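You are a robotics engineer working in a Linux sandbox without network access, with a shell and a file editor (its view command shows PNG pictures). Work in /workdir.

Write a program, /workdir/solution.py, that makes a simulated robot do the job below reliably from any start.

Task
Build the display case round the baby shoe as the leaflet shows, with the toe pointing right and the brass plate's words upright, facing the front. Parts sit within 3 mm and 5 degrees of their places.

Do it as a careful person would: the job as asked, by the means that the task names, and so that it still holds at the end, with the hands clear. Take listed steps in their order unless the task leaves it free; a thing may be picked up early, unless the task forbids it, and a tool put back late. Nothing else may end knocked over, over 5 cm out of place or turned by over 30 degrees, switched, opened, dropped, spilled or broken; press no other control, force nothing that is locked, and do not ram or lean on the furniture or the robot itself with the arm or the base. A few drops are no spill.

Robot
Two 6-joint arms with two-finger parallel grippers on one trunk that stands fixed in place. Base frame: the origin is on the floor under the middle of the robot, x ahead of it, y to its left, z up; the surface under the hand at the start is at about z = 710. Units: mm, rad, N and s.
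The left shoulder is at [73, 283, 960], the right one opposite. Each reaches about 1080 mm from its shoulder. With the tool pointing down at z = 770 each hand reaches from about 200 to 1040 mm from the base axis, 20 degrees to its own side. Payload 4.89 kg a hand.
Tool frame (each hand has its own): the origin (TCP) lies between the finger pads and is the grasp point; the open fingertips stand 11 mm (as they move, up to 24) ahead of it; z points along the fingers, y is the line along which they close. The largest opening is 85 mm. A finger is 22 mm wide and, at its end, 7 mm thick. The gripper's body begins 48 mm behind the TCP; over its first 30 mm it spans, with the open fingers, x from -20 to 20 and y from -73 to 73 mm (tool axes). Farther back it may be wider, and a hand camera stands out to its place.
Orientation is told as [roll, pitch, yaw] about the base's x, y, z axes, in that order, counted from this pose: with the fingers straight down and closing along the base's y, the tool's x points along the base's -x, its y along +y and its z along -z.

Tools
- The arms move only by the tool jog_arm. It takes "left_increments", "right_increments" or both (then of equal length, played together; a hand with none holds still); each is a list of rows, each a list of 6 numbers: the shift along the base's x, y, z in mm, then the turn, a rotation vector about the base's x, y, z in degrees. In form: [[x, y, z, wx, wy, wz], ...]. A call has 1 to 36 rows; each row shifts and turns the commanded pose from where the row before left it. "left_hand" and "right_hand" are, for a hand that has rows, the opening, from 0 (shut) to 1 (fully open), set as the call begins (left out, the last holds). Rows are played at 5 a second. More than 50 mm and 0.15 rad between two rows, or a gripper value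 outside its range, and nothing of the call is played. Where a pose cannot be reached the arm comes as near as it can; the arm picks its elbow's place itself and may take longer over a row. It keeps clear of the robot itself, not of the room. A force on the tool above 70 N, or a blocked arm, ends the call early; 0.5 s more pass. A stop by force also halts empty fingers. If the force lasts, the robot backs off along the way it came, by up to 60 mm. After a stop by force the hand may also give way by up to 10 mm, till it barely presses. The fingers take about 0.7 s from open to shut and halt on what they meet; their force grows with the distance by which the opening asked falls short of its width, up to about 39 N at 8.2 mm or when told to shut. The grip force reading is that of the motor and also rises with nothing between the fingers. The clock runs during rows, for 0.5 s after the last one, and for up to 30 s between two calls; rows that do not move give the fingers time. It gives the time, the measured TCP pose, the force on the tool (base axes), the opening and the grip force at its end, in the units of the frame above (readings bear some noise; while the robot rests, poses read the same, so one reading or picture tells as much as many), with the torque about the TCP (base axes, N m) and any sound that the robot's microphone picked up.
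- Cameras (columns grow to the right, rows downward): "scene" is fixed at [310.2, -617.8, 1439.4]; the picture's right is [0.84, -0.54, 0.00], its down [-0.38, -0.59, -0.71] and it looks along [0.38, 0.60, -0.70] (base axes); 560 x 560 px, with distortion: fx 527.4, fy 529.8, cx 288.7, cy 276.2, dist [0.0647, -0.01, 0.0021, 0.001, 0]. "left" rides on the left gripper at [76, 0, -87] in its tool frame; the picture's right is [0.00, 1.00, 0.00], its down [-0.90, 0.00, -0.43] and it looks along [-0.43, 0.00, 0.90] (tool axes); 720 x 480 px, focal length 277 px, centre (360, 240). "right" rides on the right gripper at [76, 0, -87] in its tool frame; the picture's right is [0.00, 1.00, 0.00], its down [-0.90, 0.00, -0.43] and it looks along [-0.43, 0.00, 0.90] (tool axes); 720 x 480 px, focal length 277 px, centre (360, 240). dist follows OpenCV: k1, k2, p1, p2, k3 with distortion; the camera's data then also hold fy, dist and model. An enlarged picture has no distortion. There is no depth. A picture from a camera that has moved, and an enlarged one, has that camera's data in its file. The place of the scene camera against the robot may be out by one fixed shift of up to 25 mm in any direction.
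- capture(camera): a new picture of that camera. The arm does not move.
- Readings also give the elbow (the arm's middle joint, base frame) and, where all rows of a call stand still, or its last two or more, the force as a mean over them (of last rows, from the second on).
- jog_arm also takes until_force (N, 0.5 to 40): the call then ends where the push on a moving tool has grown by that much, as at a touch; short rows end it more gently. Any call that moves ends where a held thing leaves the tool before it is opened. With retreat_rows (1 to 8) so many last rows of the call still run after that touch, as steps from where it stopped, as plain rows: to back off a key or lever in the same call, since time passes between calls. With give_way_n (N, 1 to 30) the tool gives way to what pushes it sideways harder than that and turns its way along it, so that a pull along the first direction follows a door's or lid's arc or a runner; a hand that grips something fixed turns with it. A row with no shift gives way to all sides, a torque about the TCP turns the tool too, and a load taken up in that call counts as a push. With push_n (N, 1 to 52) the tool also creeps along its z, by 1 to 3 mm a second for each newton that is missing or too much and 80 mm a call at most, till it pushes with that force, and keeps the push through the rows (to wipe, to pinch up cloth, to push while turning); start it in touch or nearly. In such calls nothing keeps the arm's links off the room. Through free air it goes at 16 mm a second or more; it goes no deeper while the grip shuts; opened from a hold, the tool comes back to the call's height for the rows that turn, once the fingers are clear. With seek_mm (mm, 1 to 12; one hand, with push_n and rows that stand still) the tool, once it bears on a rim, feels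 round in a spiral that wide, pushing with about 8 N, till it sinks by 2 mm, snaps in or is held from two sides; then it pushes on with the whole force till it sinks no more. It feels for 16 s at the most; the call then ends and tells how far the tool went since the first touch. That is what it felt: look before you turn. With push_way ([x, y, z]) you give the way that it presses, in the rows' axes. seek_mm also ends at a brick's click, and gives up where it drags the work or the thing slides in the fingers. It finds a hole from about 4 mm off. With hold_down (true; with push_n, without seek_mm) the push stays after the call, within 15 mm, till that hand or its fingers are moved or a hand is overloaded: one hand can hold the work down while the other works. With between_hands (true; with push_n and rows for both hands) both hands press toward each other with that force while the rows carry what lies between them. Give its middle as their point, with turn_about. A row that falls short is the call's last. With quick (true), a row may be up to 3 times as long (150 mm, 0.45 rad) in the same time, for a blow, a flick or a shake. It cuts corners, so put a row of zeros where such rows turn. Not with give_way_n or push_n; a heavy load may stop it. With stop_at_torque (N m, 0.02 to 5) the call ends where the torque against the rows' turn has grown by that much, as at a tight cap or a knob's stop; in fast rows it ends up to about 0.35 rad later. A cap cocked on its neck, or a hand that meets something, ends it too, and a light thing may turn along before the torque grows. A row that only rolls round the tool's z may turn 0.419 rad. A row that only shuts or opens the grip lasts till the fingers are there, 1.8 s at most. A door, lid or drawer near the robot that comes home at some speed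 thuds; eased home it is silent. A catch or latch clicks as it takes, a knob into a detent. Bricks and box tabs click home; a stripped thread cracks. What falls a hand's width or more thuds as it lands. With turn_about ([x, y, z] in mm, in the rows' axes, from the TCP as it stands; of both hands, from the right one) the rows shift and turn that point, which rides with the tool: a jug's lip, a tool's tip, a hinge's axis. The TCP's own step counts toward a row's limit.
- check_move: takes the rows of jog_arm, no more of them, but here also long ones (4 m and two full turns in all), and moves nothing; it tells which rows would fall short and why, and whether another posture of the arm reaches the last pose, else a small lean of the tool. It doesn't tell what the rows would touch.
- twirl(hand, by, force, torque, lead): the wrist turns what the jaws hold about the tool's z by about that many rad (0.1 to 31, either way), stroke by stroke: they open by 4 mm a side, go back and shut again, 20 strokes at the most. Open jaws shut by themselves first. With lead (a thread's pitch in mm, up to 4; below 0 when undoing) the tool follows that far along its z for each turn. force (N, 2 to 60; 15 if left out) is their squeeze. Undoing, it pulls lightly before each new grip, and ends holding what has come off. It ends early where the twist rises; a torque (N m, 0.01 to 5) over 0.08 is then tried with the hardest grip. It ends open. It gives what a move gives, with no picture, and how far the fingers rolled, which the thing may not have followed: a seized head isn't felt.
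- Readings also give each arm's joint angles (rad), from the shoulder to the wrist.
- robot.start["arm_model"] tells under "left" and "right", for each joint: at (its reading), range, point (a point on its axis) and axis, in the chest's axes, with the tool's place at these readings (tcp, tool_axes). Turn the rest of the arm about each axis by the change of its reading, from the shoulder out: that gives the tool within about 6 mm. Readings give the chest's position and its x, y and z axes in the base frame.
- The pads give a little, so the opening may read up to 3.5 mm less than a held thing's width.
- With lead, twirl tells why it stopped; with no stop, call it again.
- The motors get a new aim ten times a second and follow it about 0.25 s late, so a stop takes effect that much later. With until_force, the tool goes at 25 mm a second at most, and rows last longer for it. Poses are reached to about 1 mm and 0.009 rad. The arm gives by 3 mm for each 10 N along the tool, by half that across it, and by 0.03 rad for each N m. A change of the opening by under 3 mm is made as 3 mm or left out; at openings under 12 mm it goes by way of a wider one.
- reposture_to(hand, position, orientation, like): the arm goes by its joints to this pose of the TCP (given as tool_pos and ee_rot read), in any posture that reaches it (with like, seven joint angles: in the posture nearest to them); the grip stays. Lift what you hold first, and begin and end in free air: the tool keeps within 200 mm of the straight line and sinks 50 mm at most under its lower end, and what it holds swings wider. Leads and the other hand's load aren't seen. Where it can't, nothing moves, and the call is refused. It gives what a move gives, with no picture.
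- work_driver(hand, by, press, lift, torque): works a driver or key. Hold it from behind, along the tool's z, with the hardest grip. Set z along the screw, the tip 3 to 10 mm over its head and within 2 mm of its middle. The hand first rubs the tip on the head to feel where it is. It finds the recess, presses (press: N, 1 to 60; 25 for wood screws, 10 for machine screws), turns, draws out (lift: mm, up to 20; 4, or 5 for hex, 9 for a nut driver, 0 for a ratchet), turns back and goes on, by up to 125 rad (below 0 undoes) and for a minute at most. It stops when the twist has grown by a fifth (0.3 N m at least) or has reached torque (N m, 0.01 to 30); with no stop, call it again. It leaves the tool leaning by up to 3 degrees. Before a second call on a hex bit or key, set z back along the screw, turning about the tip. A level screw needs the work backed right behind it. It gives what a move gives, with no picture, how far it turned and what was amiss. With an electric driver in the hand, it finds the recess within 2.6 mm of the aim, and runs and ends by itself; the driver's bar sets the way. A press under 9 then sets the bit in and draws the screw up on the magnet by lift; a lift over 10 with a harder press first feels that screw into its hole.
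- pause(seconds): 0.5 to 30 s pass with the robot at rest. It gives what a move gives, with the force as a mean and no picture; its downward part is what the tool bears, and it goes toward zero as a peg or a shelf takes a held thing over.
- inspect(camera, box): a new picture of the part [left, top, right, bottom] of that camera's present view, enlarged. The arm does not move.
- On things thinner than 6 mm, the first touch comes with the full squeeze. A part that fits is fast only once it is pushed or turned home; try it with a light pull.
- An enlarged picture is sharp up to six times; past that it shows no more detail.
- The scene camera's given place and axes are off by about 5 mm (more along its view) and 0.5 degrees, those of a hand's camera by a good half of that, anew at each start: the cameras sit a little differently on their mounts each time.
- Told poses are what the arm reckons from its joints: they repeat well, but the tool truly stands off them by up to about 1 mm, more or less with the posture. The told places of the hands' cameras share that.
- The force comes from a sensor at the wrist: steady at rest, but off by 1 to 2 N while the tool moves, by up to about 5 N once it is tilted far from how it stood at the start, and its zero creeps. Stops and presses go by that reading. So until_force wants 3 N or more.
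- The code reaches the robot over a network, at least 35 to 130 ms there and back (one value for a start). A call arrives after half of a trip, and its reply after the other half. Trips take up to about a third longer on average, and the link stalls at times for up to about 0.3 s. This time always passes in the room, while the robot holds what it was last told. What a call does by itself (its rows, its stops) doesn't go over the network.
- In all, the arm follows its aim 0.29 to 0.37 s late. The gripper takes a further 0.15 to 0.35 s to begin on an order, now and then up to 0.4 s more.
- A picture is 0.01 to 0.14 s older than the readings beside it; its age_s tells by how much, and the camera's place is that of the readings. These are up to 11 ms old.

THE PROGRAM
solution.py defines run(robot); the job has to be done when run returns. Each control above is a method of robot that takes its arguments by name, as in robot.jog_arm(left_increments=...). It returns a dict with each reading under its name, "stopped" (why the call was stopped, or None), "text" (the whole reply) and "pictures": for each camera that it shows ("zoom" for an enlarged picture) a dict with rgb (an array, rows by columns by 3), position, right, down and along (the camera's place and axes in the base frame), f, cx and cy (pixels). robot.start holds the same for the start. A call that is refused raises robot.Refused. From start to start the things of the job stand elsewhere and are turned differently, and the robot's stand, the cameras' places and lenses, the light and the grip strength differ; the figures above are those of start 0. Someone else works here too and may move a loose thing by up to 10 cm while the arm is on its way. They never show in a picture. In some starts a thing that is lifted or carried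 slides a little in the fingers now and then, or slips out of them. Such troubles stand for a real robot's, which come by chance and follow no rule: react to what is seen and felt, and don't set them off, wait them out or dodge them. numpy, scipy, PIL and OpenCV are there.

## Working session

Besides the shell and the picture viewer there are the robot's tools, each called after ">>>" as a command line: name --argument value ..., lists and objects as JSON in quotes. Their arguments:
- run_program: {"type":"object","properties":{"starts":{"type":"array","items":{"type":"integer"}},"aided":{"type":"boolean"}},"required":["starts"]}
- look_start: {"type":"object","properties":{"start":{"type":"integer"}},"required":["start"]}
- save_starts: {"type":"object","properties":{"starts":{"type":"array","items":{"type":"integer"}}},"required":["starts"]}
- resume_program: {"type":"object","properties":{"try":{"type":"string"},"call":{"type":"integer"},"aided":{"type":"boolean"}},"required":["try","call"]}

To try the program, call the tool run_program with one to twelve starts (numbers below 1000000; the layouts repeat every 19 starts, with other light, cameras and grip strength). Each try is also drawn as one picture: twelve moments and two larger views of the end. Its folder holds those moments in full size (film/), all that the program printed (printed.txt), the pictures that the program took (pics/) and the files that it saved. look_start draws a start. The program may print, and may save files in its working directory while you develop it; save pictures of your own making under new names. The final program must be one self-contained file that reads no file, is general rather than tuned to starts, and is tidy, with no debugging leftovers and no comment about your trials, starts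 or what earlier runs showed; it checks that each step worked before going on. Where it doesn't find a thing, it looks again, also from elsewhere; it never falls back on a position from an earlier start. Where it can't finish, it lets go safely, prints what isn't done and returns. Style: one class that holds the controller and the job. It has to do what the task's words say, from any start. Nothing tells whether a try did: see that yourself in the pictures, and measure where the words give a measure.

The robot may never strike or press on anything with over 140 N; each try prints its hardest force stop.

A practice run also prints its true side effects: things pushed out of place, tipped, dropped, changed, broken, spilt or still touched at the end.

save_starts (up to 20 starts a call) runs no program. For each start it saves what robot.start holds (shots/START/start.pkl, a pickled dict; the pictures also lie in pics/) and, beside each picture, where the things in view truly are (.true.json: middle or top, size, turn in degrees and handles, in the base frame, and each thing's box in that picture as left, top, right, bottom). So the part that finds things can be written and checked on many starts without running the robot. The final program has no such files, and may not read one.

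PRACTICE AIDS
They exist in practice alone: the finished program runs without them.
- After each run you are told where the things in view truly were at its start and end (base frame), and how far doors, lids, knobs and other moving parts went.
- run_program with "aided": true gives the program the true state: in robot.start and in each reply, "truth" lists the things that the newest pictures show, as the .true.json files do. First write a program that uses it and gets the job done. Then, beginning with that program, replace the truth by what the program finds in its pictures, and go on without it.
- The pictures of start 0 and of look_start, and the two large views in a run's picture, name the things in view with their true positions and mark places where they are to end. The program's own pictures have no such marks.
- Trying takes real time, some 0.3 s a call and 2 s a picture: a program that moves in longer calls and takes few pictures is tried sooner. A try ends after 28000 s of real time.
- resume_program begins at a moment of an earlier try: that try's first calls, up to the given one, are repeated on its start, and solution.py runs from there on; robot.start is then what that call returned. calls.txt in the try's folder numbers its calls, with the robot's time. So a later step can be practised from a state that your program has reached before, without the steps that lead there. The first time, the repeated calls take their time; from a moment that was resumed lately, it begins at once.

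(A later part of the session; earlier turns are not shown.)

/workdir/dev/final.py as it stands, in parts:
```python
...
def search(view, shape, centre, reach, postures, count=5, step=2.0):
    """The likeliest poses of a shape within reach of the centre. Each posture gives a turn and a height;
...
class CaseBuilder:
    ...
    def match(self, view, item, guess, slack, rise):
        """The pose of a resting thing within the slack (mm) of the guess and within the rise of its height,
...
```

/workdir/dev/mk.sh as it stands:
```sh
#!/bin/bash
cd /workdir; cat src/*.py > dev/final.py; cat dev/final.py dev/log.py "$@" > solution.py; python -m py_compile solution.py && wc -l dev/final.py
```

```bash
cd /workdir && for r in 038_start337 038_start342 038_start346 038_start347 034_start302 034_start308; do echo == $r; grep -B11 -A22 "< insert False" runs/$r/log.txt | grep -v "plinth\|^>" | cut -c1-170; done | head -170
```

```text
== 038_start337
  #105 ok  front right post s=0.94 n=215 p=0.29 [732.4 -38.0 763.8 | y-6.3 t0.5] [  41.6 -408.5   47.1   -0.3    0.2   -8.4]
  guides l s=0.96 n=117 [-0.02 -0.06  0.   -0.01]
    c360 t=709 l d=[ -0.77  -0.15 -17.5 ] at [727.0 -36.8 844.7 | y-6.4 t25.4] F [-1.1, -2.0, -1.1] w 18.2 
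    c362 t=712 l d=[-0.42  0.06 -4.18] at [725.8 -37.0 844.8 | y-6.4 t25.4] F [-0.2, -2.1, -0.7] w 18.2 
    c364 t=714 l d=[ 0.78  0.46 -3.88] at [727.1 -36.7 844.5 | y-6.4 t25.4] F [-0.8, -1.5, -1.1] w 18.2 
  hover miss [ 0.72  0.04 -0.22]
    c365 t=718 l d=[  0.     0.   -16.28] at [726.5 -36.7 839.0 | y-6.4 t25.3] F [-0.4, -1.6, -1.5] w 18.2 STOP row 12 (left hand): touch
    c366 t=720 l d=[  0.     0.   -10.77] at [726.4 -37.1 839.2 | y-6.5 t25.5] F [-0.4, -1.7, -0.7] w 18.2 STOP row 10 (left hand): touch
< insert False [0.26 0.07 7.49]
  #107 ok  front right post s=0.99 n=215 p=0.32 [733.2 -36.2 753.3 | y-6.2 t0.6] [  0.7   1.9 -10.5   1.   -0.4   0.1]
  guides l s=0.95 n=109 [-0.02 -0.    0.    0.01]
    c371 t=725 l d=[-0.58 -0.59 -6.91] at [726.5 -37.2 845.2 | y-6.3 t25.3] F [0.0, -1.9, -1.1] w 18.2 
  hover miss [-0.05 -0.39  0.69]
    c372 t=730 l d=[  0.     0.   -17.19] at [726.3 -37.2 831.5 | y-6.3 t25.3] F [-0.1, -1.2, 0.3] w 18.2 STOP row 21 (left hand): touch
< insert True [-0.25 -0.39 -0.01]
    c373 t=732 l d=[0. 0. 0.] at [726.2 -37.2 831.5 | y-6.3 t25.3] F [-0.2, -1.2, 0.0] w 32.0 left_hand=0.38 
  #110 ok  front right post s=0.96 n=273 p=0.81 [733.1 -37.1 733.6 | y-6.4 t0.3] [ 0.5 -0.1  0.1  0.1  0.1 -0.1]
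< check front right post [ 0.46 -0.06  0.06  0.06  0.07 -0.07]
    c380 t=744 l d=[0. 0. 0.] at [668.5 428.1 892.2 | y2.2 t24.9] F [-0.8, -1.8, -0.5] w 32.0 left_hand=0.38 
  #111 ok  front left post s=0.96 n=242 p=0.58 [673.2 428.5 717.4 | y2.1 t0.2] [-0.5 -0.1 -0.1  0.1  0.2 -0. ]
    c382 t=746 l d=[ -0.12   0.03 -37.52] at [668.4 428.1 854.4 | y2.2 t24.9] F [-0.1, -2.0, -0.2] w 32.0 
  #112 ok  front left post s=0.94 n=240 p=0.52 [673.1 428.6 717.4 | y2.1 t0.3] [-0.1  0.1 -0.  -0.   0.   0.1]
    c384 t=748 l d=[-0.04  0.2   0.28] at [668.4 428.1 854.5 | y2.2 t24.9] F [0.0, -2.1, -0.3] w 32.0 
    c385 t=752 l d=[ -0.04   0.24 -39.82] at [668.5 428.1 815.6 | y2.2 t24.9] F [-0.3, -1.8, 0.0] w 32.0 
    c386 t=754 l d=[0. 0. 0.] at [668.5 428.1 815.7 | y2.2 t24.9] F [-0.5, -1.8, 0.1] w 18.2 left_hand=0.00 
== 038_start342
    c120 t=201 r d=[ 0.  0. 18.] at [776.9 -5.0 784.3 | y90.4 t3.5] F [0.1, 0.1, -1.0] w 58.4 
    c122 t=204 r d=[-0.29 -0.32 -7.43] at [777.5 -1.6 786.3 | y90.4 t0.2] F [0.2, 0.5, -0.5] w 58.4 
  #49 ok  felt pad s=0.93 n=145 p=0.73 [776.9 0.1 757.0 | y-179.3 t0.4] [ 0.6 -5.  18.6 -2.9 -2.3  0. ]
  guides r s=0.96 n=170 [-0.07  0.05 -0.02  0.04]
    c126 t=208 r d=[  0.32  -0.83 -15.67] at [777.9 -2.2 769.9 | y90.4 t0.2] F [0.0, 0.2, -0.5] w 58.4 
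  hover miss [ 0.05  0.23 -0.73]
    c127 t=210 r d=[  0.     0.   -10.77] at [778.3 -2.7 766.5 | y90.4 t0.2] F [0.0, -1.1, 0.6] w 58.0 STOP row 9 (right hand): touch
    c128 t=213 r d=[ 0.    0.   -7.37] at [778.0 -2.8 765.7 | y90.4 t0.7] F [-3.3, -2.6, 10.5] w 58.0 
< insert False [ 0.44 -0.31  3.07]
  #51 ok  felt pad s=0.94 n=144 p=0.79 [777.8 0.1 742.9 | y-179.5 t1.3] [ -1.    0.1 -14.1  -0.9  -0.2  -0.2]
  guides r s=0.98 n=176 [-0.03  0.1  -0.01  0.02]
    c133 t=217 r d=[-0.77 -0.21  9.54] at [777.3 -2.6 780.9 | y90.4 t1.0] F [-0.2, 0.5, -1.0] w 58.0 
    c134 t=219 r d=[0.28 0.52 0.44] at [777.4 -2.3 781.7 | y90.4 t1.0] F [0.0, 0.4, -1.2] w 58.0 
  #53 ok  felt pad s=0.94 n=144 p=0.82 [777.0 -1.1 752.8 | y-179.5 t0.3] [ 0.8  1.   9.9  1.1 -0.  -0. ]
  guides r s=0.96 n=168 [-0.03  0.04 -0.01  0.03]
    c138 t=221 r d=[  0.26   0.34 -11.49] at [777.9 -1.4 770.2 | y90.4 t1.0] F [0.1, 0.4, -0.1] w 58.0 
    c140 t=224 r d=[-0.14 -0.56 -3.89] at [777.5 -2.2 770.0 | y90.4 t1.0] F [0.2, 0.2, -0.7] w 58.0 
  hover miss [-0.16 -0.24 -0.21]
    c141 t=227 r d=[  0.     0.   -11.29] at [777.2 -2.2 763.9 | y90.4 t1.4] F [0.0, -0.3, 0.8] w 58.0 STOP row 12 (right hand): touch
< insert True [-0.34 -0.41  1.68]
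    c142 t=229 r d=[0. 0. 0.] at [777.2 -2.2 763.9 | y90.4 t1.4] F [0.0, 0.0, 0.5] w 72.0 right_hand=0.85 
  #56 ok  felt pad s=0.97 n=160 p=0.91 [776.6 -0.8 733.7 | y-179.4 t0.2] [ 0.7  0.3  0.3 -0.1  0.  -0. ]
< check felt pad [ 0.75  0.3   0.29 -0.11  0.01  0.01]
    c149 t=243 r d=[0. 0. 0.] at [581.6 -364.6 890.9 | y99.8 t0.4] F [0.1, 0.7, -0.2] w 16.3 right_hand=0.20 
== 038_start346
  #62 ok  front right post s=0.95 n=203 p=0.51 [718.4 -130.0 759.9 | y2.0 t0.4] [  35.5 -411.6   42.    -0.2   -0.6    0.1]
  guides l s=0.95 n=109 [ 0.01 -0.09  0.01  0.02]
    c196 t=375 l d=[ -1.68   0.31 -13.01] at [710.6 -130.1 849.9 | y2.0 t25.3] F [-0.7, 0.3, -1.1] w 17.9 
    c198 t=378 l d=[ 0.67  0.26 -3.78] at [711.4 -129.8 849.5 | y1.9 t24.7] F [-0.9, -0.3, -1.0] w 17.9 
    c200 t=381 l d=[ 0.96  0.07 -4.06] at [712.2 -129.4 849.6 | y1.9 t24.7] F [-0.8, 0.2, -1.3] w 17.9 
  hover miss [0.04 0.53 0.26]
    c201 t=384 l d=[  0.     0.   -16.76] at [712.0 -129.6 844.4 | y1.9 t24.7] F [-1.3, 0.3, -0.3] w 17.9 STOP row 12 (left hand): touch
    c202 t=386 l d=[  0.     0.   -11.56] at [711.9 -129.7 844.1 | y1.9 t24.7] F [-1.0, -0.4, -0.6] w 17.9 STOP row 10 (left hand): touch
< insert False [-0.26  0.23  7.76]
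  #64 ok  front right post s=0.96 n=201 p=0.53 [716.9 -128.9 754.1 | y2.0 t0.4] [-1.5  1.2 -5.8  0.2  0.8  0. ]
  guides l s=0.98 n=103 [ 0.03 -0.09  0.01  0.07]
    c207 t=391 l d=[-1.56 -0.79 -7.23] at [711.0 -130.2 849.2 | y2.0 t25.4] F [-0.9, -0.3, -1.5] w 17.9 
  hover miss [-0.13 -0.31  0.03]
    c208 t=396 l d=[  0.     0.   -16.53] at [710.8 -130.1 836.2 | y2.0 t25.4] F [-0.9, -0.7, 0.0] w 17.9 STOP row 22 (left hand): touch
< insert True [-0.33 -0.21  0.03]
    c209 t=398 l d=[0. 0. 0.] at [710.8 -130.1 836.2 | y2.0 t25.4] F [-1.1, -0.4, -1.4] w 31.9 left_hand=0.38 
  #67 ok  front right post s=0.94 n=282 p=0.72 [716.9 -129.7 734.9 | y2.0 t0.2] [ 0.3 -0.1  0.6  0.1  0.  -0.1]
< check front right post [ 0.34 -0.18  0.63  0.05  0.04 -0.03]
    c216 t=411 l d=[0. 0. 0.] at [661.7 339.7 892.6 | y1.9 t24.7] F [-1.5, -0.6, -1.3] w 31.9 left_hand=0.38 
  #68 ok  front left post s=0.92 n=236 p=0.59 [667.4 339.8 718.1 | y1.9 t0.2] [ 0.1 -0.3 -0.   0.1  0.1  0.1]
    c218 t=414 l d=[  0.86   0.01 -37.25] at [662.3 339.5 855.0 | y1.9 t24.7] F [-1.4, -0.2, -0.7] w 31.9 
  #69 ok  front left post s=0.96 n=242 p=0.54 [667.3 339.9 718.0 | y1.9 t0.2] [-0.1  0.  -0.1 -0.  -0.  -0. ]
    c220 t=415 l d=[0.05 0.26 0.25] at [662.3 339.5 855.1 | y1.9 t24.7] F [-1.6, -0.5, -1.1] w 31.9 
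    c221 t=419 l d=[  0.05   0.25 -39.85] at [663.2 340.0 816.0 | y1.9 t24.7] F [-1.1, -0.5, -0.8] w 31.9 
    c222 t=421 l d=[0. 0. 0.] at [663.3 340.0 816.1 | y1.9 t24.7] F [-1.3, -0.5, -0.9] w 17.9 left_hand=0.00 
== 038_start347
    c168 t=320 l d=[ 0.  0. 18.] at [732.5 243.2 833.8 | y-2.1 t24.7] F [0.6, -0.9, -1.3] w 18.0 
    c170 t=330 l d=[ -0.32  -0.75 -82.38] at [849.9 71.6 862.9 | y4.4 t25.1] F [0.3, -0.4, -0.5] w 18.0 
  #59 ok  back left post s=0.94 n=196 p=0.56 [854.8 71.8 765.6 | y4.6 t0.2] [ 122.2 -166.9   48.3   -0.2   -0.1    6.5]
  guides l s=0.94 n=95 [ 0.1   0.01  0.   -0.02]
    c174 t=333 l d=[  0.1   -0.04 -18.51] at [849.7 71.3 844.9 | y4.4 t25.1] F [0.9, -0.6, -0.3] w 18.0 
  hover miss [-0.3  -0.26  0.51]
    c175 t=336 l d=[  0.     0.   -17.01] at [849.3 71.3 839.9 | y4.4 t25.0] F [0.9, -0.7, -0.4] w 18.0 STOP row 11 (left hand): touch
    c176 t=339 l d=[  0.   0. -12.] at [849.3 71.2 838.5 | y4.4 t24.8] F [-0.6, -1.1, -0.3] w 18.0 STOP row 11 (left hand): touch
< insert False [-1.18 -0.39  7.09]
  #61 ok  back left post s=0.95 n=197 p=0.54 [855.0 71.7 754.2 | y4.5 t0.2] [  0.2  -0.1 -11.5   0.1   0.   -0.1]
  guides l s=0.92 n=79 [ 0.04 -0.    0.    0.01]
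    c181 t=343 l d=[-0.31 -0.06 -7.07] at [849.7 71.4 844.9 | y4.4 t25.1] F [0.3, -0.6, -1.2] w 18.0 
  hover miss [0.21 0.16 0.17]
    c182 t=346 l d=[  0.     0.   -16.67] at [849.3 71.4 839.3 | y4.4 t25.0] F [0.1, -0.5, -0.6] w 18.0 STOP row 12 (left hand): touch
    c183 t=350 l d=[  0.     0.   -11.06] at [849.1 71.4 831.5 | y4.4 t25.1] F [0.2, -0.2, 5.0] w 18.0 
< insert True [-0.39  0.16 -0.23]
    c184 t=352 l d=[0. 0. 0.] at [849.0 71.5 831.5 | y4.4 t25.1] F [0.9, -0.6, -0.3] w 32.0 left_hand=0.38 
  #64 ok  back left post s=0.95 n=285 p=0.82 [854.8 71.7 734.1 | y4.7 t0.0] [ 0.2  0.2 -0.   0.  -0.  -0.1]
< check back left post [ 0.25  0.16  0.    0.02 -0.02 -0.05]
    c191 t=363 l d=[0. 0. 0.] at [734.5 301.0 893.2 | y-2.4 t24.6] F [0.7, -0.8, -0.6] w 32.0 left_hand=0.38 
  #65 ok  front right post s=0.91 n=244 p=0.62 [739.9 302.6 718.0 | y-2.1 t0.2] [-0.1  0.8 -0.   0.1  0.   0.1]
    c193 t=366 l d=[  0.51   1.74 -37.91] at [736.2 302.8 855.4 | y-2.4 t24.6] F [1.2, -0.6, -0.1] w 32.0 
  #66 ok  front right post s=0.96 n=242 p=0.42 [739.8 302.4 718.0 | y-2.1 t0.2] [-0.1 -0.3 -0.1  0.  -0.  -0. ]
    c195 t=368 l d=[-1.34 -0.35 -0.18] at [734.0 302.0 855.4 | y-2.4 t24.6] F [1.5, -0.9, -0.8] w 32.0 
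    c196 t=372 l d=[  0.86   0.48 -40.18] at [735.3 302.5 814.7 | y-2.4 t24.6] F [0.6, -1.1, -0.4] w 32.0 
--
    c220 t=422 l d=[ 0.  0. 18.] at [736.6 362.9 832.2 | y-2.3 t24.7] F [0.7, -1.0, -1.4] w 18.0 
    c222 t=431 l d=[  0.33   1.05 -67.81] at [749.4 63.3 860.5 | y4.8 t25.0] F [0.5, -0.1, -1.2] w 18.0 
  #73 ok  front left post s=0.97 n=198 p=0.35 [754.9 64.1 764.1 | y5.1 t0.1] [  23.7 -297.4   46.3   -0.    -0.1    7.1]
  guides l s=0.99 n=111 [-0.08  0.05  0.   -0.04]
    c226 t=434 l d=[ -0.09  -0.59 -17.15] at [749.3 62.8 843.3 | y4.4 t25.4] F [0.8, -0.3, -0.5] w 18.0 
  hover miss [ 0.31 -0.14 -0.03]
    c227 t=437 l d=[  0.     0.   -16.47] at [748.7 62.6 838.5 | y4.4 t25.3] F [0.2, -0.6, 0.0] w 18.0 STOP row 11 (left hand): touch
    c228 t=440 l d=[  0.     0.   -11.66] at [748.7 62.7 838.3 | y4.4 t25.3] F [-0.4, -1.0, 0.3] w 18.0 STOP row 10 (left hand): touch
< insert False [-0.48 -0.26  7.96]
  #75 ok  front left post s=0.96 n=198 p=0.38 [755.8 63.0 753.2 | y4.6 t0.3] [  0.9  -1.1 -10.9  -0.1  -0.3  -0.5]
  guides l s=1.00 n=102 [-0.02  0.11  0.    0.02]
    c233 t=444 l d=[-0.75  0.41 -6.45] at [748.6 62.3 843.6 | y4.4 t25.4] F [1.0, -1.0, -0.6] w 18.0 
    c235 t=447 l d=[ 0.05  0.71 -4.45] at [748.9 63.6 843.8 | y4.4 t25.4] F [0.7, -0.6, -1.0] w 18.0 
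  hover miss [0.05 0.39 0.35]
    c236 t=452 l d=[  0.     0.   -16.85] at [748.5 63.6 830.3 | y4.4 t25.4] F [1.1, -0.6, 0.0] w 18.0 STOP row 21 (left hand): touch
< insert True [-0.35  0.39 -0.15]
    c237 t=454 l d=[0. 0. 0.] at [748.5 63.6 830.3 | y4.4 t25.4] F [0.8, -0.8, -0.5] w 32.0 left_hand=0.38 
  #78 ok  front left post s=0.94 n=282 p=0.83 [755.0 63.6 734.3 | y4.6 t0.2] [ 0.3  0.4  0.6  0.  -0.  -0.1]
< check front left post [ 0.26  0.47  0.6   0.02 -0.02 -0.08]
    c244 t=466 l d=[0. 0. 0.] at [855.9 321.9 892.2 | y-92.4 t25.2] F [1.5, -1.2, 0.3] w 16.8 left_hand=0.20 
  #79 ok  long pane s=1.00 n=195 p=0.50 [855.2 288.8 718.1 | y-2.1 t0.1] [ 0.4  1.4 -0.2 -0.1 -0.1 -0.1]
    c246 t=469 l d=[  0.34   2.15 -36.89] at [855.7 324.5 855.6 | y-92.4 t25.2] F [2.2, -1.3, 0.7] w 16.8 
  #80 ok  long pane s=1.00 n=193 p=0.50 [855.0 288.6 718.2 | y-2.1 t0.1] [-0.1 -0.2  0.  -0.1  0.  -0. ]
    c248 t=471 l d=[ 0.49 -0.54 -0.28] at [856.2 323.8 855.8 | y-92.4 t25.2] F [1.5, -1.3, 0.4] w 16.8 
    c249 t=474 l d=[  0.02   0.16 -40.48] at [856.8 323.9 815.1 | y-92.4 t25.2] F [2.0, -1.0, 0.9] w 16.8 
== 034_start302
  guides r s=0.96 n=287 [-0.56 -0.09 -0.05  0.3 ]
  guides l s=0.99 n=237 [-0.32 -0.32 -0.01  0.15]
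  #111 ok  right pane s=0.89 n=334 p=0.50 [746.9 -164.3 856.7 | y88.1 t0.3] [-0.3  0.4  1.4  0.1  0.1 -0.3]
    c386 t=731 l d=[ -3.26  -0.76 -17.42] at [733.1 -164.5 935.8 | y-1.8 t28.0] F [0.7, 0.4, -0.2] w 2.8 
    c388 t=734 l d=[ 1.01  0.05 -3.84] at [734.5 -164.2 936.0 | y-1.8 t28.0] F [0.4, 0.1, -0.2] w 2.8 
  hover miss [ 0.39  0.15 -0.06]
    c389 t=736 l d=[ 0.   0.  -6.5] at [734.4 -164.4 929.7 | y-1.8 t28.1] F [0.2, 0.7, 1.2] w 2.8 
    c390 t=738 l d=[-2.8   0.07 -0.  ] at [732.1 -164.3 929.9 | y-1.8 t28.0] F [0.5, 0.6, 0.2] w 2.8 
    c391 t=739 l d=[ 0.  0. -6.] at [732.3 -164.5 929.4 | y-1.7 t28.6] F [0.7, 0.1, 1.0] w 2.8 STOP row 5 (left hand): touch
< insert False [ 0.49 -0.44 99.1 ]
  guides r s=0.98 n=285 [-0.37 -0.22 -0.05  0.24]
  guides l s=0.99 n=229 [-0.39 -0.39 -0.01  0.07]
  #114 ok  right pane s=0.88 n=334 p=0.50 [747.2 -164.3 843.4 | y88.6 t3.0] [ 0.5 -0.  -0.3  0.3 -0.1  0.2]
    c399 t=752 l d=[5.22 0.19 5.52] at [736.8 -163.6 945.3 | y-1.6 t25.3] F [0.5, 0.3, -0.7] w 2.8 
    c400 t=754 l d=[ 0.25 -0.69  0.02] at [737.1 -165.1 945.2 | y-1.6 t25.4] F [0.2, 0.8, -1.2] w 2.8 
  guides r s=0.94 n=287 [-0.49 -0.11 -0.05  0.26]
  guides l s=0.99 n=240 [-0.3  -0.34 -0.01  0.12]
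  #117 ok  right pane s=0.90 n=335 p=0.50 [747.4 -165.1 848.0 | y88.6 t0.5] [ 0.4  0.2 -0.2 -0.3 -0.2  0. ]
    c407 t=766 l d=[-3.76  0.74 -8.44] at [733.7 -164.3 937.2 | y-1.6 t28.3] F [0.3, 1.1, -0.8] w 2.8 
  hover miss [0.24 0.02 0.42]
    c408 t=768 l d=[ 0.   0.  -6.5] at [733.7 -164.1 930.5 | y-1.6 t28.3] F [1.3, 0.8, -0.2] w 2.8 
    c409 t=770 l d=[-2.8   0.07 -0.  ] at [731.5 -164.1 930.6 | y-1.6 t28.3] F [0.8, -0.2, -0.5] w 2.8 
    c410 t=772 l d=[ 0.  0. -6.] at [731.0 -163.7 925.3 | y-1.6 t28.3] F [0.6, 1.1, -0.1] w 2.8 
    c411 t=774 l d=[ 6.76 -0.75 -4.41] at [737.8 -164.3 920.9 | y-1.5 t25.1] F [0.6, 0.4, 0.0] w 2.8 
    c412 t=777 l d=[  0.   0. -10.] at [738.1 -164.4 910.6 | y-1.5 t25.1] F [1.0, 0.1, -0.1] w 2.8 
    c413 t=782 l d=[  0.     0.   -64.72] at [737.3 -164.5 847.1 | y-1.5 t25.1] F [-0.1, 1.0, 0.5] w 2.8 
== 034_start308
  #58 ok  back left post s=0.97 n=205 p=0.62 [810.1 49.0 762.2 | y1.7 t0.9] [ 135.1 -174.1   45.7    0.4    0.5    0. ]
  guides l s=0.93 n=91 [-0.04 -0.    0.    0.  ]
    c196 t=381 l d=[ -1.61   0.18 -16.19] at [803.9 48.7 844.9 | y2.3 t25.2] F [-0.2, 1.3, -0.1] w 17.9 
    c198 t=384 l d=[ 0.73  0.14 -4.25] at [804.6 49.4 845.2 | y2.3 t25.2] F [-0.2, 1.3, -0.2] w 17.9 
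    c200 t=387 l d=[ 0.03 -0.66 -4.35] at [804.8 47.8 844.3 | y2.3 t25.2] F [-0.2, 1.4, -0.1] w 17.9 
  hover miss [ 0.07 -0.94 -0.55]
    c201 t=390 l d=[  0.     0.   -15.95] at [804.4 48.3 839.5 | y2.2 t25.3] F [-0.1, 2.1, 0.2] w 17.9 STOP row 10 (left hand): touch
    c202 t=392 l d=[  0.     0.   -11.16] at [803.7 48.8 839.5 | y2.3 t25.6] F [-1.1, 1.8, 0.7] w 17.9 STOP row 10 (left hand): touch
< insert False [-0.32 -0.28  7.69]
  #60 ok  back left post s=0.97 n=205 p=0.64 [810.0 47.2 753.0 | y2.1 t0.2] [-0.  -1.9 -9.2 -0.7 -0.7  0.4]
  guides l s=0.95 n=82 [ 0.08 -0.04  0.   -0.01]
    c207 t=397 l d=[-0.31  1.06 -6.75] at [804.3 49.9 845.6 | y2.4 t25.6] F [-0.4, 1.5, -0.4] w 17.9 
    c209 t=400 l d=[-0.41 -0.44 -4.35] at [803.4 49.0 844.6 | y2.4 t25.6] F [-0.6, 1.6, 0.0] w 17.9 
```

```bash
cd /workdir && dev/mk.sh && cp dev/final.py solution.py && cp -r src dev/src_040 && python - <<'E'
import ast,re,collections
s=open('solution.py').read(); t=ast.parse(s)
words=collections.Counter(re.findall(r'[A-Za-z_]\w*',s))
names=[n.name for n in ast.walk(t) if isinstance(n,(ast.FunctionDef,ast.ClassDef))]+[n.id for n in ast.walk(t) if isinstance(n,ast.Name) and isinstance(n.ctx,ast.Store)]+[a.asname or a.name for n in ast.walk(t) if isinstance(n,(ast.Import,ast.ImportFrom)) for a in n.names]+[n.attr for n in ast.walk(t) if isinstance(n,ast.Attribute) and isinstance(n.ctx,ast.Store)]
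print('unused',sorted({n for n in names if words[n]<2}))
for f in ast.walk(t):
    if isinstance(f,ast.FunctionDef):
        used={n.id for n in ast.walk(f) if isinstance(n,ast.Name) and isinstance(n.ctx,ast.Load)}
        st={n.id for n in ast.walk(f) if isinstance(n,ast.Name) and isinstance(n.ctx,ast.Store)}|{a.arg for a in f.args.args}
        if st-used-{'_'}: print(f.name,st-used-{'_'})
print(max(map(len,s.split('\n'))),[l for l in s.split('\n') if re.search(r'truth|open\(|pickle|print\(|sleep',l)])
print([n.name for n in t.body if isinstance(n,ast.ClassDef)])
import solution
E
sed -n 20,36p solution.py; grep -n -B3 "^# -----" solution.py | cut -c1-100
```

```text
1763 dev/final.py
unused ['__init__']
120 ['            print(f"Not fitted: {\', \'.join(missing)}.", *(f"Last trouble: {reason}." for reason in setbacks[-1:]))', '                print(f"While withdrawing: {trouble}.")']
['CaseBuilder']
TABLE_HEIGHT, SAFE_HEIGHT, HEADROOM, SAG = 710.0, 866.0, 17.0, 11.0
MAX_STEPS, MAX_SETBACKS, MAX_RESCUES = 160, 6, 10

Shape = namedtuple("Shape", "points ways faces solids spots")
Kind = namedtuple("Kind", "shape outline pressed bounds turns aliases entry grips spare_grips rests glazed")
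Grip = namedtuple("Grip", "rank pose approach width opening shallow")
View = namedtuple("View", "image pose f centre screens")
Fit = namedtuple("Fit", "pose support count")
Plan = namedtuple("Plan", "cost hand start grip end")
# ---------------------------------------------------------------- geometry

def frame(pos=(0, 0, 0), yaw=0.0, pitch=0.0, roll=0.0):
    """A 4x4 pose; the angles are degrees about the fixed x, y and z axes."""
    pose = np.eye(4)
    pose[:3, :3] = Rotation.from_euler("xyz", [roll, pitch, yaw], degrees=True).as_matrix()
    pose[:3, 3] = pos
    return pose
26-View = namedtuple("View", "image pose f centre screens")
27-Fit = namedtuple("Fit", "pose support count")
28-Plan = namedtuple("Plan", "cost hand start grip end")
29:# ---------------------------------------------------------------- geometry
--
168-                 np.array(solids, float).reshape(-1, 2, 3), np.array(paint, float).reshape(-1, 5
169-
170-
171:# ---------------------------------------------------------------- the kit
--
517-            thing("right pane", short_pane, 6, frame((0, -SOCKET_Y, 0), 90), RACK_SITES[1]),
518-            thing("left pane", short_pane, 6, frame((0, SOCKET_Y, 0), 90), RACK_SITES[0]),
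519-            thing("lid", lid_kind(), 7, frame((0, 0, POST_HEIGHT - LID_SKIRT)), LID_SITE)]
520:# ---------------------------------------------------------------- vision
--
830-    return np.median(marks) if marks else 1.0
831-
832-
833:# ---------------------------------------------------------------- the job
```

```bash
cd /workdir && printf '\n\n' >> src/00_head.py && printf '\n\n' >> src/25_kit.py && dev/mk.sh && cp dev/final.py solution.py && rm -r dev/src_040 && cp -r src dev/src_040 && python - <<'E'
import re
L=open('/workdir/solution.py').read().split('\n')
for i,l in enumerate(L):
    if re.match(r'(def|class|@)',l) and not L[i-1].startswith('@') and not (L[i-1]=='' and (L[i-2]=='' or L[i-2].startswith('#'))): print('top',i+1,l)
    if re.match(r'    (def |# ---)',l) and L[i-1].strip() and not L[i-1].strip().startswith(('@','"""')) and not L[i-1].rstrip().endswith((':','"""')): print('in',i+1,l)
    if l=='' and L[i-1]=='' and L[i-2]=='': print('3 blank',i+1)
    if l!=l.rstrip(): print('ws',i+1)
E
cmp solution.py dev/final.py && md5sum solution.py
```

```text
1767 dev/final.py
88fa90e4510ed0f76a295498bc857305  solution.py
```

>>> run_program --starts '[1000,1001,1002,1003,1004,1005,1006,1007,1008,1009]'

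```text
start 1000: the program ran to its end; ended at 1211 s after 577 calls; force stops 0; side effects: none; picture: runs/040_start1000/film.png
truly, at the start (base frame, mm): stone plinth middle [891.0, -45.0, 727.0], turned -94.0 degrees; felt pad middle [775.0, 209.0, 727.0], turned -94.0 degrees; baby shoe middle [775.0, -228.0, 743.0], turned -21.0 degrees; corner post middle [854.0, 329.0, 768.0], turned -94.0 degrees; corner post middle [849.0, 269.0, 768.0], turned -94.0 degrees; corner post middle [845.0, 209.0, 768.0], turned -94.0 degrees; corner post middle [840.0, 149.0, 768.0], turned -94.0 degrees; back panel middle [1013.0, 247.0, 767.0], turned -94.0 degrees; long pane middle [963.0, 250.0, 767.0], turned -94.0 degrees; short pane middle [916.0, 294.0, 767.0], turned -94.0 degrees; short pane middle [907.0, 174.0, 767.0], turned -94.0 degrees; case lid middle [917.0, -309.0, 741.0], turned -92.0 degrees; brass plate middle [720.0, -374.0, 734.0], turned -92.0 degrees; case lid board middle [837.0, -307.0, 722.0], turned -92.0 degrees; pane board middle [887.0, 236.0, 722.0], turned -94.0 degrees; right desk drawer middle [795.0, -209.0, 615.0], slid to 0.0 (shut 0.0, open 260.0)
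truly, at the end (base frame, mm): stone plinth middle [810.0, -34.0, 727.0], turned -95.0 degrees; felt pad middle [818.0, -35.0, 743.0], turned -95.0 degrees; baby shoe middle [819.0, -35.0, 777.0], turned -95.0 degrees; corner post middle [776.0, 57.0, 784.0], turned -95.0 degrees; corner post middle [761.0, -119.0, 784.0], turned -95.0 degrees; corner post middle [876.0, 49.0, 784.0], turned -95.0 degrees; corner post middle [861.0, -127.0, 784.0], turned -95.0 degrees; back panel middle [868.0, -39.0, 783.0], turned -95.0 degrees; long pane middle [768.0, -31.0, 783.0], turned -95.0 degrees; short pane middle [826.0, 53.0, 783.0], turned -5.0 degrees; case lid middle [818.0, -35.0, 846.0], turned -95.0 degrees; brass plate middle [740.0, -28.0, 750.0], turned -95.0 degrees
truly, parts that move: right desk drawer slides from 0 (shut) to 260 (open) mm: 0 at the start, 0 to 0 on the way, 0 at the end; left desk drawer slides from 0 (shut) to 260 (open) mm: 0 at the start, 0 to 0 on the way, 0 at the end

start 1001: the program ran to its end; ended at 3501 s after 1558 calls; force stops 0; side effects: none; picture: runs/040_start1001/film.png
truly, at the start (base frame, mm): stone plinth middle [832.0, -152.0, 727.0], turned -92.0 degrees; felt pad middle [706.0, 98.0, 727.0], turned -92.0 degrees; baby shoe middle [718.0, -377.0, 743.0], turned 115.0 degrees; corner post middle [781.0, 220.0, 768.0], turned -92.0 degrees; corner post middle [779.0, 160.0, 768.0], turned -92.0 degrees; corner post middle [777.0, 100.0, 768.0], turned -92.0 degrees; corner post middle [774.0, 40.0, 768.0], turned -92.0 degrees; back panel middle [943.0, 144.0, 767.0], turned -92.0 degrees; long pane middle [893.0, 146.0, 767.0], turned -92.0 degrees; short pane middle [845.0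, 188.0, 767.0], turned -92.0 degrees; short pane middle [840.0, 68.0, 767.0], turned -92.0 degrees; case lid middle [859.0, -422.0, 741.0], turned -90.0 degrees; brass plate middle [664.0, -492.0, 734.0], turned -90.0 degrees; case lid board middle [779.0, -422.0, 722.0], turned -90.0 degrees; pane board middle [818.0, 129.0, 722.0], turned -92.0 degrees
truly, at the end (base frame, mm): stone plinth middle [712.0, -146.0, 727.0], turned -93.0 degrees; felt pad middle [720.0, -147.0, 743.0], turned -93.0 degrees; baby shoe middle [720.0, -146.0, 777.0], turned -93.0 degrees; corner post middle [674.0, -56.0, 784.0], turned -93.0 degrees; corner post middle [766.0, -237.0, 784.0], turned -93.0 degrees; corner post middle [774.0, -61.0, 784.0], turned -94.0 degrees; corner post middle [666.0, -233.0, 784.0], turned -3.0 degrees; back panel middle [770.0, -150.0, 783.0], turned -92.0 degrees; long pane middle [670.0, -145.0, 783.0], turned -93.0 degrees; short pane middle [724.0, -59.0, 783.0], turned -3.0 degrees; short pane middle [716.0, -235.0, 783.0], turned -3.0 degrees; case lid middle [720.0, -147.0, 845.0], turned -93.0 degrees; brass plate middle [642.0, -143.0, 750.0], turned -93.0 degrees
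truly, parts that move: right desk drawer slides from 0 (shut) to 260 (open) mm: 0 at the start, 0 to 0 on the way, 0 at the end; left desk drawer slides from 0 (shut) to 260 (open) mm: 0 at the start, 0 to 0 on the way, 0 at the end

start 1002: the program ran to its end; ended at 958 s after 498 calls; force stops 0; side effects: none; picture: runs/040_start1002/film.png
truly, at the start (base frame, mm): stone plinth middle [785.0, 44.0, 727.0], turned -96.0 degrees; felt pad middle [610.0, 301.0, 727.0], turned -88.0 degrees; baby shoe middle [676.0, -177.0, 743.0], turned 117.0 degrees; corner post middle [675.0, 428.0, 768.0], turned -88.0 degrees; corner post middle [677.0, 369.0, 768.0], turned -88.0 degrees; corner post middle [679.0, 309.0, 768.0], turned -88.0 degrees; corner post middle [682.0, 249.0, 768.0], turned -88.0 degrees; back panel middle [843.0, 364.0, 767.0], turned -88.0 degrees; long pane middle [793.0, 362.0, 767.0], turned -88.0 degrees; short pane middle [741.0, 401.0, 767.0], turned -88.0 degrees; short pane middle [745.0, 281.0, 767.0], turned -88.0 degrees; case lid middle [818.0, -217.0, 741.0], turned -88.0 degrees; brass plate middle [625.0, -294.0, 734.0], turned -88.0 degrees; pane board middle [718.0, 340.0, 722.0], turned -88.0 degrees; case lid board middle [738.0, -220.0, 722.0], turned -88.0 degrees; black tin lid middle [778.0, 523.0, 727.0], turned -96.0 degrees
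truly, at the end (base frame, mm): stone plinth middle [785.0, 44.0, 727.0], turned -96.0 degrees; felt pad middle [793.0, 43.0, 743.0], turned -96.0 degrees; baby shoe middle [793.0, 44.0, 777.0], turned -96.0 degrees; corner post middle [753.0, 136.0, 784.0], turned -97.0 degrees; corner post middle [733.0, -38.0, 784.0], turned -96.0 degrees; corner post middle [852.0, 125.0, 784.0], turned -97.0 degrees; corner post middle [833.0, -49.0, 784.0], turned -97.0 degrees; back panel middle [842.0, 38.0, 783.0], turned -97.0 degrees; long pane middle [743.0, 49.0, 783.0], turned -97.0 degrees; short pane middle [803.0, 131.0, 783.0], turned -6.0 degrees; short pane middle [783.0, -43.0, 783.0], turned -7.0 degrees; case lid middle [793.0, 44.0, 845.0], turned -96.0 degrees; brass plate middle [715.0, 52.0, 750.0], turned -96.0 degrees; black tin lid middle [778.0, 523.0, 727.0], turned -96.0 degrees
truly, parts that move: right desk drawer slides from 0 (shut) to 260 (open) mm: 0 at the start, 0 to 0 on the way, 0 at the end; left desk drawer slides from 0 (shut) to 260 (open) mm: 0 at the start, 0 to 0 on the way, 0 at the end

start 1003: the program ran to its end; ended at 758 s after 384 calls; force stops 0; side effects: none; picture: runs/040_start1003/film.png
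truly, at the start (base frame, mm): stone plinth middle [726.0, -130.0, 727.0], turned -97.0 degrees; felt pad middle [594.0, 144.0, 727.0], turned -95.0 degrees; baby shoe middle [572.0, -318.0, 743.0], turned 6.0 degrees; corner post middle [674.0, 262.0, 768.0], turned -95.0 degrees; corner post middle [669.0, 202.0, 768.0], turned -95.0 degrees; corner post middle [664.0, 143.0, 768.0], turned -95.0 degrees; corner post middle [659.0, 83.0, 768.0], turned -95.0 degrees; back panel middle [832.0, 178.0, 767.0], turned -95.0 degrees; long pane middle [783.0, 183.0, 767.0], turned -95.0 degrees; short pane middle [736.0, 227.0, 767.0], turned -95.0 degrees; short pane middle [726.0, 107.0, 767.0], turned -95.0 degrees; case lid middle [719.0, -393.0, 741.0], turned -90.0 degrees; brass plate middle [525.0, -464.0, 734.0], turned -90.0 degrees; case lid board middle [639.0, -393.0, 722.0], turned -90.0 degrees; right desk drawer middle [610.0, -274.0, 615.0], slid to 0.0 (shut 0.0, open 260.0); pane board middle [706.0, 169.0, 722.0], turned -95.0 degrees
truly, at the end (base frame, mm): stone plinth middle [726.0, -130.0, 727.0], turned -97.0 degrees; felt pad middle [733.0, -131.0, 743.0], turned -96.0 degrees; baby shoe middle [735.0, -131.0, 777.0], turned -96.0 degrees; corner post middle [694.0, -38.0, 784.0], turned -97.0 degrees; corner post middle [674.0, -213.0, 784.0], turned -97.0 degrees; corner post middle [793.0, -49.0, 784.0], turned -97.0 degrees; corner post middle [773.0, -224.0, 784.0], turned -97.0 degrees; back panel middle [783.0, -137.0, 783.0], turned -96.0 degrees; long pane middle [685.0, -126.0, 783.0], turned -96.0 degrees; short pane middle [744.0, -44.0, 783.0], turned -6.0 degrees; short pane middle [724.0, -219.0, 783.0], turned -7.0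 degrees; case lid middle [734.0, -131.0, 846.0], turned -97.0 degrees; brass plate middle [657.0, -122.0, 750.0], turned -97.0 degrees; case lid board middle [639.0, -393.0, 722.0], turned -90.0 degrees
truly, parts that move: right desk drawer slides from 0 (shut) to 260 (open) mm: 0 at the start, 0 to 0 on the way, 0 at the end; left desk drawer slides from 0 (shut) to 260 (open) mm: 0 at the start, 0 to 0 on the way, 0 at the end

start 1004: the program ran to its end; ended at 836 s after 416 calls; force stops 0; side effects: none; picture: runs/040_start1004/film.png
truly, at the start (base frame, mm): stone plinth middle [786.0, -151.0, 727.0], turned -98.0 degrees; felt pad middle [677.0, 114.0, 727.0], turned -97.0 degrees; baby shoe middle [645.0, -355.0, 743.0], turned -77.0 degrees; corner post middle [761.0, 230.0, 768.0], turned -97.0 degrees; corner post middle [754.0, 170.0, 768.0], turned -97.0 degrees; corner post middle [747.0, 111.0, 768.0], turned -97.0 degrees; corner post middle [740.0, 51.0, 768.0], turned -97.0 degrees; back panel middle [917.0, 141.0, 767.0], turned -97.0 degrees; long pane middle [867.0, 147.0, 767.0], turned -97.0 degrees; short pane middle [822.0, 192.0, 767.0], turned -97.0 degrees; short pane middle [808.0, 73.0, 767.0], turned -97.0 degrees; case lid middle [789.0, -430.0, 741.0], turned -92.0 degrees; brass plate middle [591.0, -493.0, 734.0], turned -92.0 degrees; pane board middle [791.0, 136.0, 722.0], turned -97.0 degrees; case lid board middle [709.0, -427.0, 722.0], turned -92.0 degrees; right desk drawer middle [680.0, -304.0, 615.0], slid to 0.0 (shut 0.0, open 260.0)
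truly, at the end (base frame, mm): stone plinth middle [725.0, -143.0, 727.0], turned -99.0 degrees; felt pad middle [734.0, -144.0, 743.0], turned -99.0 degrees; baby shoe middle [734.0, -145.0, 777.0], turned -99.0 degrees; corner post middle [697.0, -50.0, 784.0], turned -98.0 degrees; corner post middle [670.0, -224.0, 784.0], turned -99.0 degrees; corner post middle [796.0, -65.0, 784.0], turned -98.0 degrees; corner post middle [770.0, -239.0, 784.0], turned -99.0 degrees; back panel middle [783.0, -152.0, 783.0], turned -99.0 degrees; long pane middle [684.0, -137.0, 783.0], turned -99.0 degrees; short pane middle [747.0, -57.0, 783.0], turned -9.0 degrees; short pane middle [720.0, -232.0, 783.0], turned -9.0 degrees; case lid middle [734.0, -144.0, 845.0], turned -99.0 degrees; brass plate middle [656.0, -132.0, 750.0], turned -99.0 degrees; case lid board middle [709.0, -427.0, 722.0], turned -92.0 degrees
truly, parts that move: right desk drawer slides from 0 (shut) to 260 (open) mm: 0 at the start, 0 to 0 on the way, 0 at the end; left desk drawer slides from 0 (shut) to 260 (open) mm: 0 at the start, 0 to 0 on the way, 0 at the end

start 1005: the program ran to its end; ended at 779 s after 397 calls; force stops 0; side effects: none; picture: runs/040_start1005/film.png
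truly, at the start (base frame, mm): stone plinth middle [742.0, -76.0, 727.0], turned -92.0 degrees; felt pad middle [606.0, 181.0, 727.0], turned -92.0 degrees; baby shoe middle [618.0, -260.0, 743.0], turned -166.0 degrees; corner post middle [680.0, 304.0, 768.0], turned -92.0 degrees; corner post middle [678.0, 244.0, 768.0], turned -92.0 degrees; corner post middle [676.0, 184.0, 768.0], turned -92.0 degrees; corner post middle [674.0, 124.0, 768.0], turned -92.0 degrees; back panel middle [843.0, 228.0, 767.0], turned -92.0 degrees; long pane middle [793.0, 230.0, 767.0], turned -92.0 degrees; short pane middle [744.0, 271.0, 767.0], turned -92.0 degrees; short pane middle [740.0, 151.0, 767.0], turned -92.0 degrees; case lid middle [768.0, -352.0, 741.0], turned -88.0 degrees; brass plate middle [575.0, -430.0, 734.0], turned -88.0 degrees; pane board middle [717.0, 212.0, 722.0], turned -92.0 degrees; black tin lid middle [820.0, 401.0, 727.0], turned -84.0 degrees; black polish tin middle [820.0, 401.0, 719.0], turned -84.0 degrees
truly, at the end (base frame, mm): stone plinth middle [742.0, -76.0, 727.0], turned -92.0 degrees; felt pad middle [750.0, -77.0, 743.0], turned -91.0 degrees; baby shoe middle [750.0, -75.0, 777.0], turned -92.0 degrees; corner post middle [703.0, 13.0, 784.0], turned -92.0 degrees; corner post middle [698.0, -163.0, 784.0], turned -92.0 degrees; corner post middle [803.0, 10.0, 784.0], turned -92.0 degrees; corner post middle [797.0, -166.0, 784.0], turned -92.0 degrees; back panel middle [800.0, -78.0, 783.0], turned -92.0 degrees; long pane middle [700.0, -75.0, 783.0], turned -92.0 degrees; short pane middle [753.0, 11.0, 783.0], turned -2.0 degrees; short pane middle [747.0, -165.0, 783.0], turned -1.0 degrees; case lid middle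 [750.0, -76.0, 845.0], turned -92.0 degrees; brass plate middle [671.0, -74.0, 750.0], turned -92.0 degrees; case lid board middle [688.0, -355.0, 722.0], turned -88.0 degrees
truly, parts that move: right desk drawer slides from 0 (shut) to 260 (open) mm: 0 at the start, 0 to 0 on the way, 0 at the end; left desk drawer slides from 0 (shut) to 260 (open) mm: 0 at the start, 0 to 0 on the way, 0 at the end

start 1006: the program ran to its end; ended at 813 s after 421 calls; force stops 0; side effects: none; picture: runs/040_start1006/film.png
truly, at the start (base frame, mm): stone plinth middle [803.0, -14.0, 727.0], turned -86.0 degrees; felt pad middle [659.0, 251.0, 727.0], turned -92.0 degrees; baby shoe middle [667.0, -233.0, 743.0], turned 165.0 degrees; corner post middle [734.0, 374.0, 768.0], turned -92.0 degrees; corner post middle [731.0, 314.0, 768.0], turned -92.0 degrees; corner post middle [729.0, 254.0, 768.0], turned -92.0 degrees; corner post middle [727.0, 194.0, 768.0], turned -92.0 degrees; back panel middle [896.0, 298.0, 767.0], turned -92.0 degrees; long pane middle [846.0, 300.0, 767.0], turned -92.0 degrees; short pane middle [797.0, 342.0, 767.0], turned -92.0 degrees; short pane middle [793.0, 222.0, 767.0], turned -92.0 degrees; case lid middle [816.0, -288.0, 741.0], turned -95.0 degrees; brass plate middle [615.0, -341.0, 734.0], turned -95.0 degrees; pane board middle [770.0, 283.0, 722.0], turned -92.0 degrees; case lid board middle [736.0, -281.0, 722.0], turned -95.0 degrees; left desk drawer middle [714.0, 335.0, 615.0], slid to 0.0 (shut 0.0, open 260.0)
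truly, at the end (base frame, mm): stone plinth middle [803.0, -14.0, 727.0], turned -86.0 degrees; felt pad middle [811.0, -14.0, 743.0], turned -86.0 degrees; baby shoe middle [811.0, -13.0, 777.0], turned -87.0 degrees; corner post middle [755.0, 71.0, 784.0], turned -86.0 degrees; corner post middle [767.0, -105.0, 784.0], turned -86.0 degrees; corner post middle [855.0, 78.0, 784.0], turned -86.0 degrees; corner post middle [867.0, -98.0, 784.0], turned -86.0 degrees; back panel middle [860.0, -10.0, 783.0], turned -86.0 degrees; long pane middle [761.0, -17.0, 783.0], turned -86.0 degrees; short pane middle [805.0, 74.0, 783.0], turned 4.0 degrees; short pane middle [817.0, -102.0, 783.0], turned 4.0 degrees; case lid middle [811.0, -14.0, 845.0], turned -86.0 degrees; brass plate middle [733.0, -18.0, 750.0], turned -86.0 degrees
truly, parts that move: left desk drawer slides from 0 (shut) to 260 (open) mm: 0 at the start, 0 to 0 on the way, 0 at the end; right desk drawer slides from 0 (shut) to 260 (open) mm: 0 at the start, 0 to 0 on the way, 0 at the end

start 1007: the program ran to its end; ended at 795 s after 404 calls; force stops 0; side effects: none; picture: runs/040_start1007/film.png
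truly, at the start (base frame, mm): stone plinth middle [769.0, 0.0, 727.0], turned -89.0 degrees; felt pad middle [586.0, 251.0, 727.0], turned -89.0 degrees; baby shoe middle [595.0, -200.0, 743.0], turned 103.0 degrees; corner post middle [654.0, 377.0, 768.0], turned -89.0 degrees; corner post middle [655.0, 317.0, 768.0], turned -89.0 degrees; corner post middle [656.0, 257.0, 768.0], turned -89.0 degrees; corner post middle [657.0, 197.0, 768.0], turned -89.0 degrees; back panel middle [820.0, 309.0, 767.0], turned -89.0 degrees; long pane middle [770.0, 309.0, 767.0], turned -89.0 degrees; short pane middle [719.0, 348.0, 767.0], turned -89.0 degrees; short pane middle [721.0, 228.0, 767.0], turned -89.0 degrees; case lid middle [762.0, -262.0, 741.0], turned -80.0 degrees; brass plate middle [581.0, -363.0, 734.0], turned -80.0 degrees; pane board middle [695.0, 287.0, 722.0], turned -89.0 degrees; case lid board middle [683.0, -275.0, 722.0], turned -80.0 degrees; black tin lid middle [782.0, 476.0, 727.0], turned -100.0 degrees
truly, at the end (base frame, mm): stone plinth middle [769.0, 0.0, 727.0], turned -89.0 degrees; felt pad middle [777.0, 0.0, 743.0], turned -89.0 degrees; baby shoe middle [777.0, 1.0, 777.0], turned -90.0 degrees; corner post middle [727.0, 87.0, 784.0], turned -89.0 degrees; corner post middle [728.0, -88.0, 784.0], turned -90.0 degrees; corner post middle [827.0, 89.0, 784.0], turned -89.0 degrees; corner post middle [829.0, -87.0, 784.0], turned -90.0 degrees; back panel middle [828.0, 1.0, 783.0], turned -89.0 degrees; long pane middle [728.0, -1.0, 783.0], turned -90.0 degrees; short pane middle [777.0, 88.0, 783.0], turned 1.0 degrees; short pane middle [778.0, -87.0, 783.0], turned 1.0 degrees; case lid middle [778.0, 1.0, 845.0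], turned -90.0 degrees; brass plate middle [700.0, 0.0, 750.0], turned -89.0 degrees; bar of soap middle [745.0, 618.0, 734.0], turned -95.0 degrees; soap dish middle [745.0, 618.0, 722.0], turned -95.0 degrees
truly, parts that move: right desk drawer slides from 0 (shut) to 260 (open) mm: 0 at the start, 0 to 0 on the way, 0 at the end; left desk drawer slides from 0 (shut) to 260 (open) mm: 0 at the start, 0 to 0 on the way, 0 at the end

start 1008: the program ran to its end; ended at 803 s after 407 calls; force stops 0; side effects: none; picture: runs/040_start1008/film.png
truly, at the start (base frame, mm): stone plinth middle [906.0, 45.0, 727.0], turned -94.0 degrees; felt pad middle [717.0, 284.0, 727.0], turned -84.0 degrees; baby shoe middle [789.0, -157.0, 743.0], turned 26.0 degrees; corner post middle [774.0, 416.0, 768.0], turned -84.0 degrees; corner post middle [780.0, 356.0, 768.0], turned -84.0 degrees; corner post middle [786.0, 297.0, 768.0], turned -84.0 degrees; corner post middle [793.0, 237.0, 768.0], turned -84.0 degrees; back panel middle [945.0, 364.0, 767.0], turned -84.0 degrees; long pane middle [896.0, 359.0, 767.0], turned -84.0 degrees; short pane middle [842.0, 393.0, 767.0], turned -84.0 degrees; short pane middle [854.0, 274.0, 767.0], turned -84.0 degrees; case lid middle [940.0, -225.0, 741.0], turned -85.0 degrees; brass plate middle [752.0, -311.0, 734.0], turned -85.0 degrees; pane board middle [823.0, 331.0, 722.0], turned -84.0 degrees; left desk drawer middle [760.0, 374.0, 615.0], slid to 0.0 (shut 0.0, open 260.0); case lid board middle [861.0, -232.0, 722.0], turned -85.0 degrees
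truly, at the end (base frame, mm): stone plinth middle [803.0, 52.0, 727.0], turned -94.0 degrees; felt pad middle [811.0, 51.0, 743.0], turned -94.0 degrees; baby shoe middle [812.0, 50.0, 777.0], turned -94.0 degrees; corner post middle [768.0, 143.0, 784.0], turned -94.0 degrees; corner post middle [755.0, -33.0, 784.0], turned -94.0 degrees; corner post middle [867.0, 136.0, 784.0], turned -94.0 degrees; corner post middle [854.0, -40.0, 784.0], turned -94.0 degrees; back panel middle [861.0, 47.0, 783.0], turned -94.0 degrees; long pane middle [762.0, 55.0, 783.0], turned -94.0 degrees; short pane middle [818.0, 139.0, 783.0], turned -4.0 degrees; short pane middle [804.0, -37.0, 783.0], turned -4.0 degrees; case lid middle [811.0, 52.0, 845.0], turned -94.0 degrees; brass plate middle [733.0, 56.0, 750.0], turned -94.0 degrees
truly, parts that move: left desk drawer slides from 0 (shut) to 260 (open) mm: 0 at the start, 0 to 0 on the way, 0 at the end; right desk drawer slides from 0 (shut) to 260 (open) mm: 0 at the start, 0 to 0 on the way, 0 at the end

start 1009: the program ran to its end; ended at 860 s after 436 calls; force stops 0; side effects: none; picture: runs/040_start1009/film.png
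truly, at the start (base frame, mm): stone plinth middle [747.0, -111.0, 727.0], turned -97.0 degrees; felt pad middle [573.0, 152.0, 727.0], turned -89.0 degrees; baby shoe middle [639.0, -362.0, 743.0], turned -67.0 degrees; corner post middle [641.0, 277.0, 768.0], turned -89.0 degrees; corner post middle [642.0, 217.0, 768.0], turned -89.0 degrees; corner post middle [643.0, 157.0, 768.0], turned -89.0 degrees; corner post middle [643.0, 97.0, 768.0], turned -89.0 degrees; back panel middle [807.0, 209.0, 767.0], turned -89.0 degrees; long pane middle [757.0, 209.0, 767.0], turned -89.0 degrees; short pane middle [707.0, 248.0, 767.0], turned -89.0 degrees; short pane middle [708.0, 128.0, 767.0], turned -89.0 degrees; case lid middle [769.0, -371.0, 741.0], turned -89.0 degrees; brass plate middle [575.0, -443.0, 734.0], turned -89.0 degrees; case lid board middle [689.0, -372.0, 722.0], turned -89.0 degrees; pane board middle [682.0, 188.0, 722.0], turned -89.0 degrees; display case leaflet middle [987.0, -291.0, 843.0], turned -96.0 degrees
truly, at the end (base frame, mm): stone plinth middle [747.0, -111.0, 727.0], turned -97.0 degrees; felt pad middle [755.0, -112.0, 743.0], turned -97.0 degrees; baby shoe middle [756.0, -112.0, 777.0], turned -98.0 degrees; corner post middle [716.0, -18.0, 784.0], turned -97.0 degrees; corner post middle [695.0, -193.0, 784.0], turned -97.0 degrees; corner post middle [816.0, -31.0, 784.0], turned -97.0 degrees; corner post middle [794.0, -205.0, 784.0], turned -97.0 degrees; back panel middle [806.0, -118.0, 783.0], turned -97.0 degrees; long pane middle [706.0, -106.0, 783.0], turned -97.0 degrees; short pane middle [766.0, -25.0, 783.0], turned -7.0 degrees; short pane middle [745.0, -199.0, 783.0], turned -7.0 degrees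; case lid middle [755.0, -111.0, 845.0], turned -97.0 degrees; brass plate middle [678.0, -102.0, 750.0], turned -97.0 degrees; case lid board middle [689.0, -372.0, 722.0], turned -89.0 degrees; bar of soap middle [775.0, 529.0, 734.0], turned -82.0 degrees
truly, parts that move: right desk drawer slides from 0 (shut) to 260 (open) mm: 0 at the start, 0 to 0 on the way, 0 at the end; left desk drawer slides from 0 (shut) to 260 (open) mm: 0 at the start, 0 to 0 on the way, 0 at the end
```

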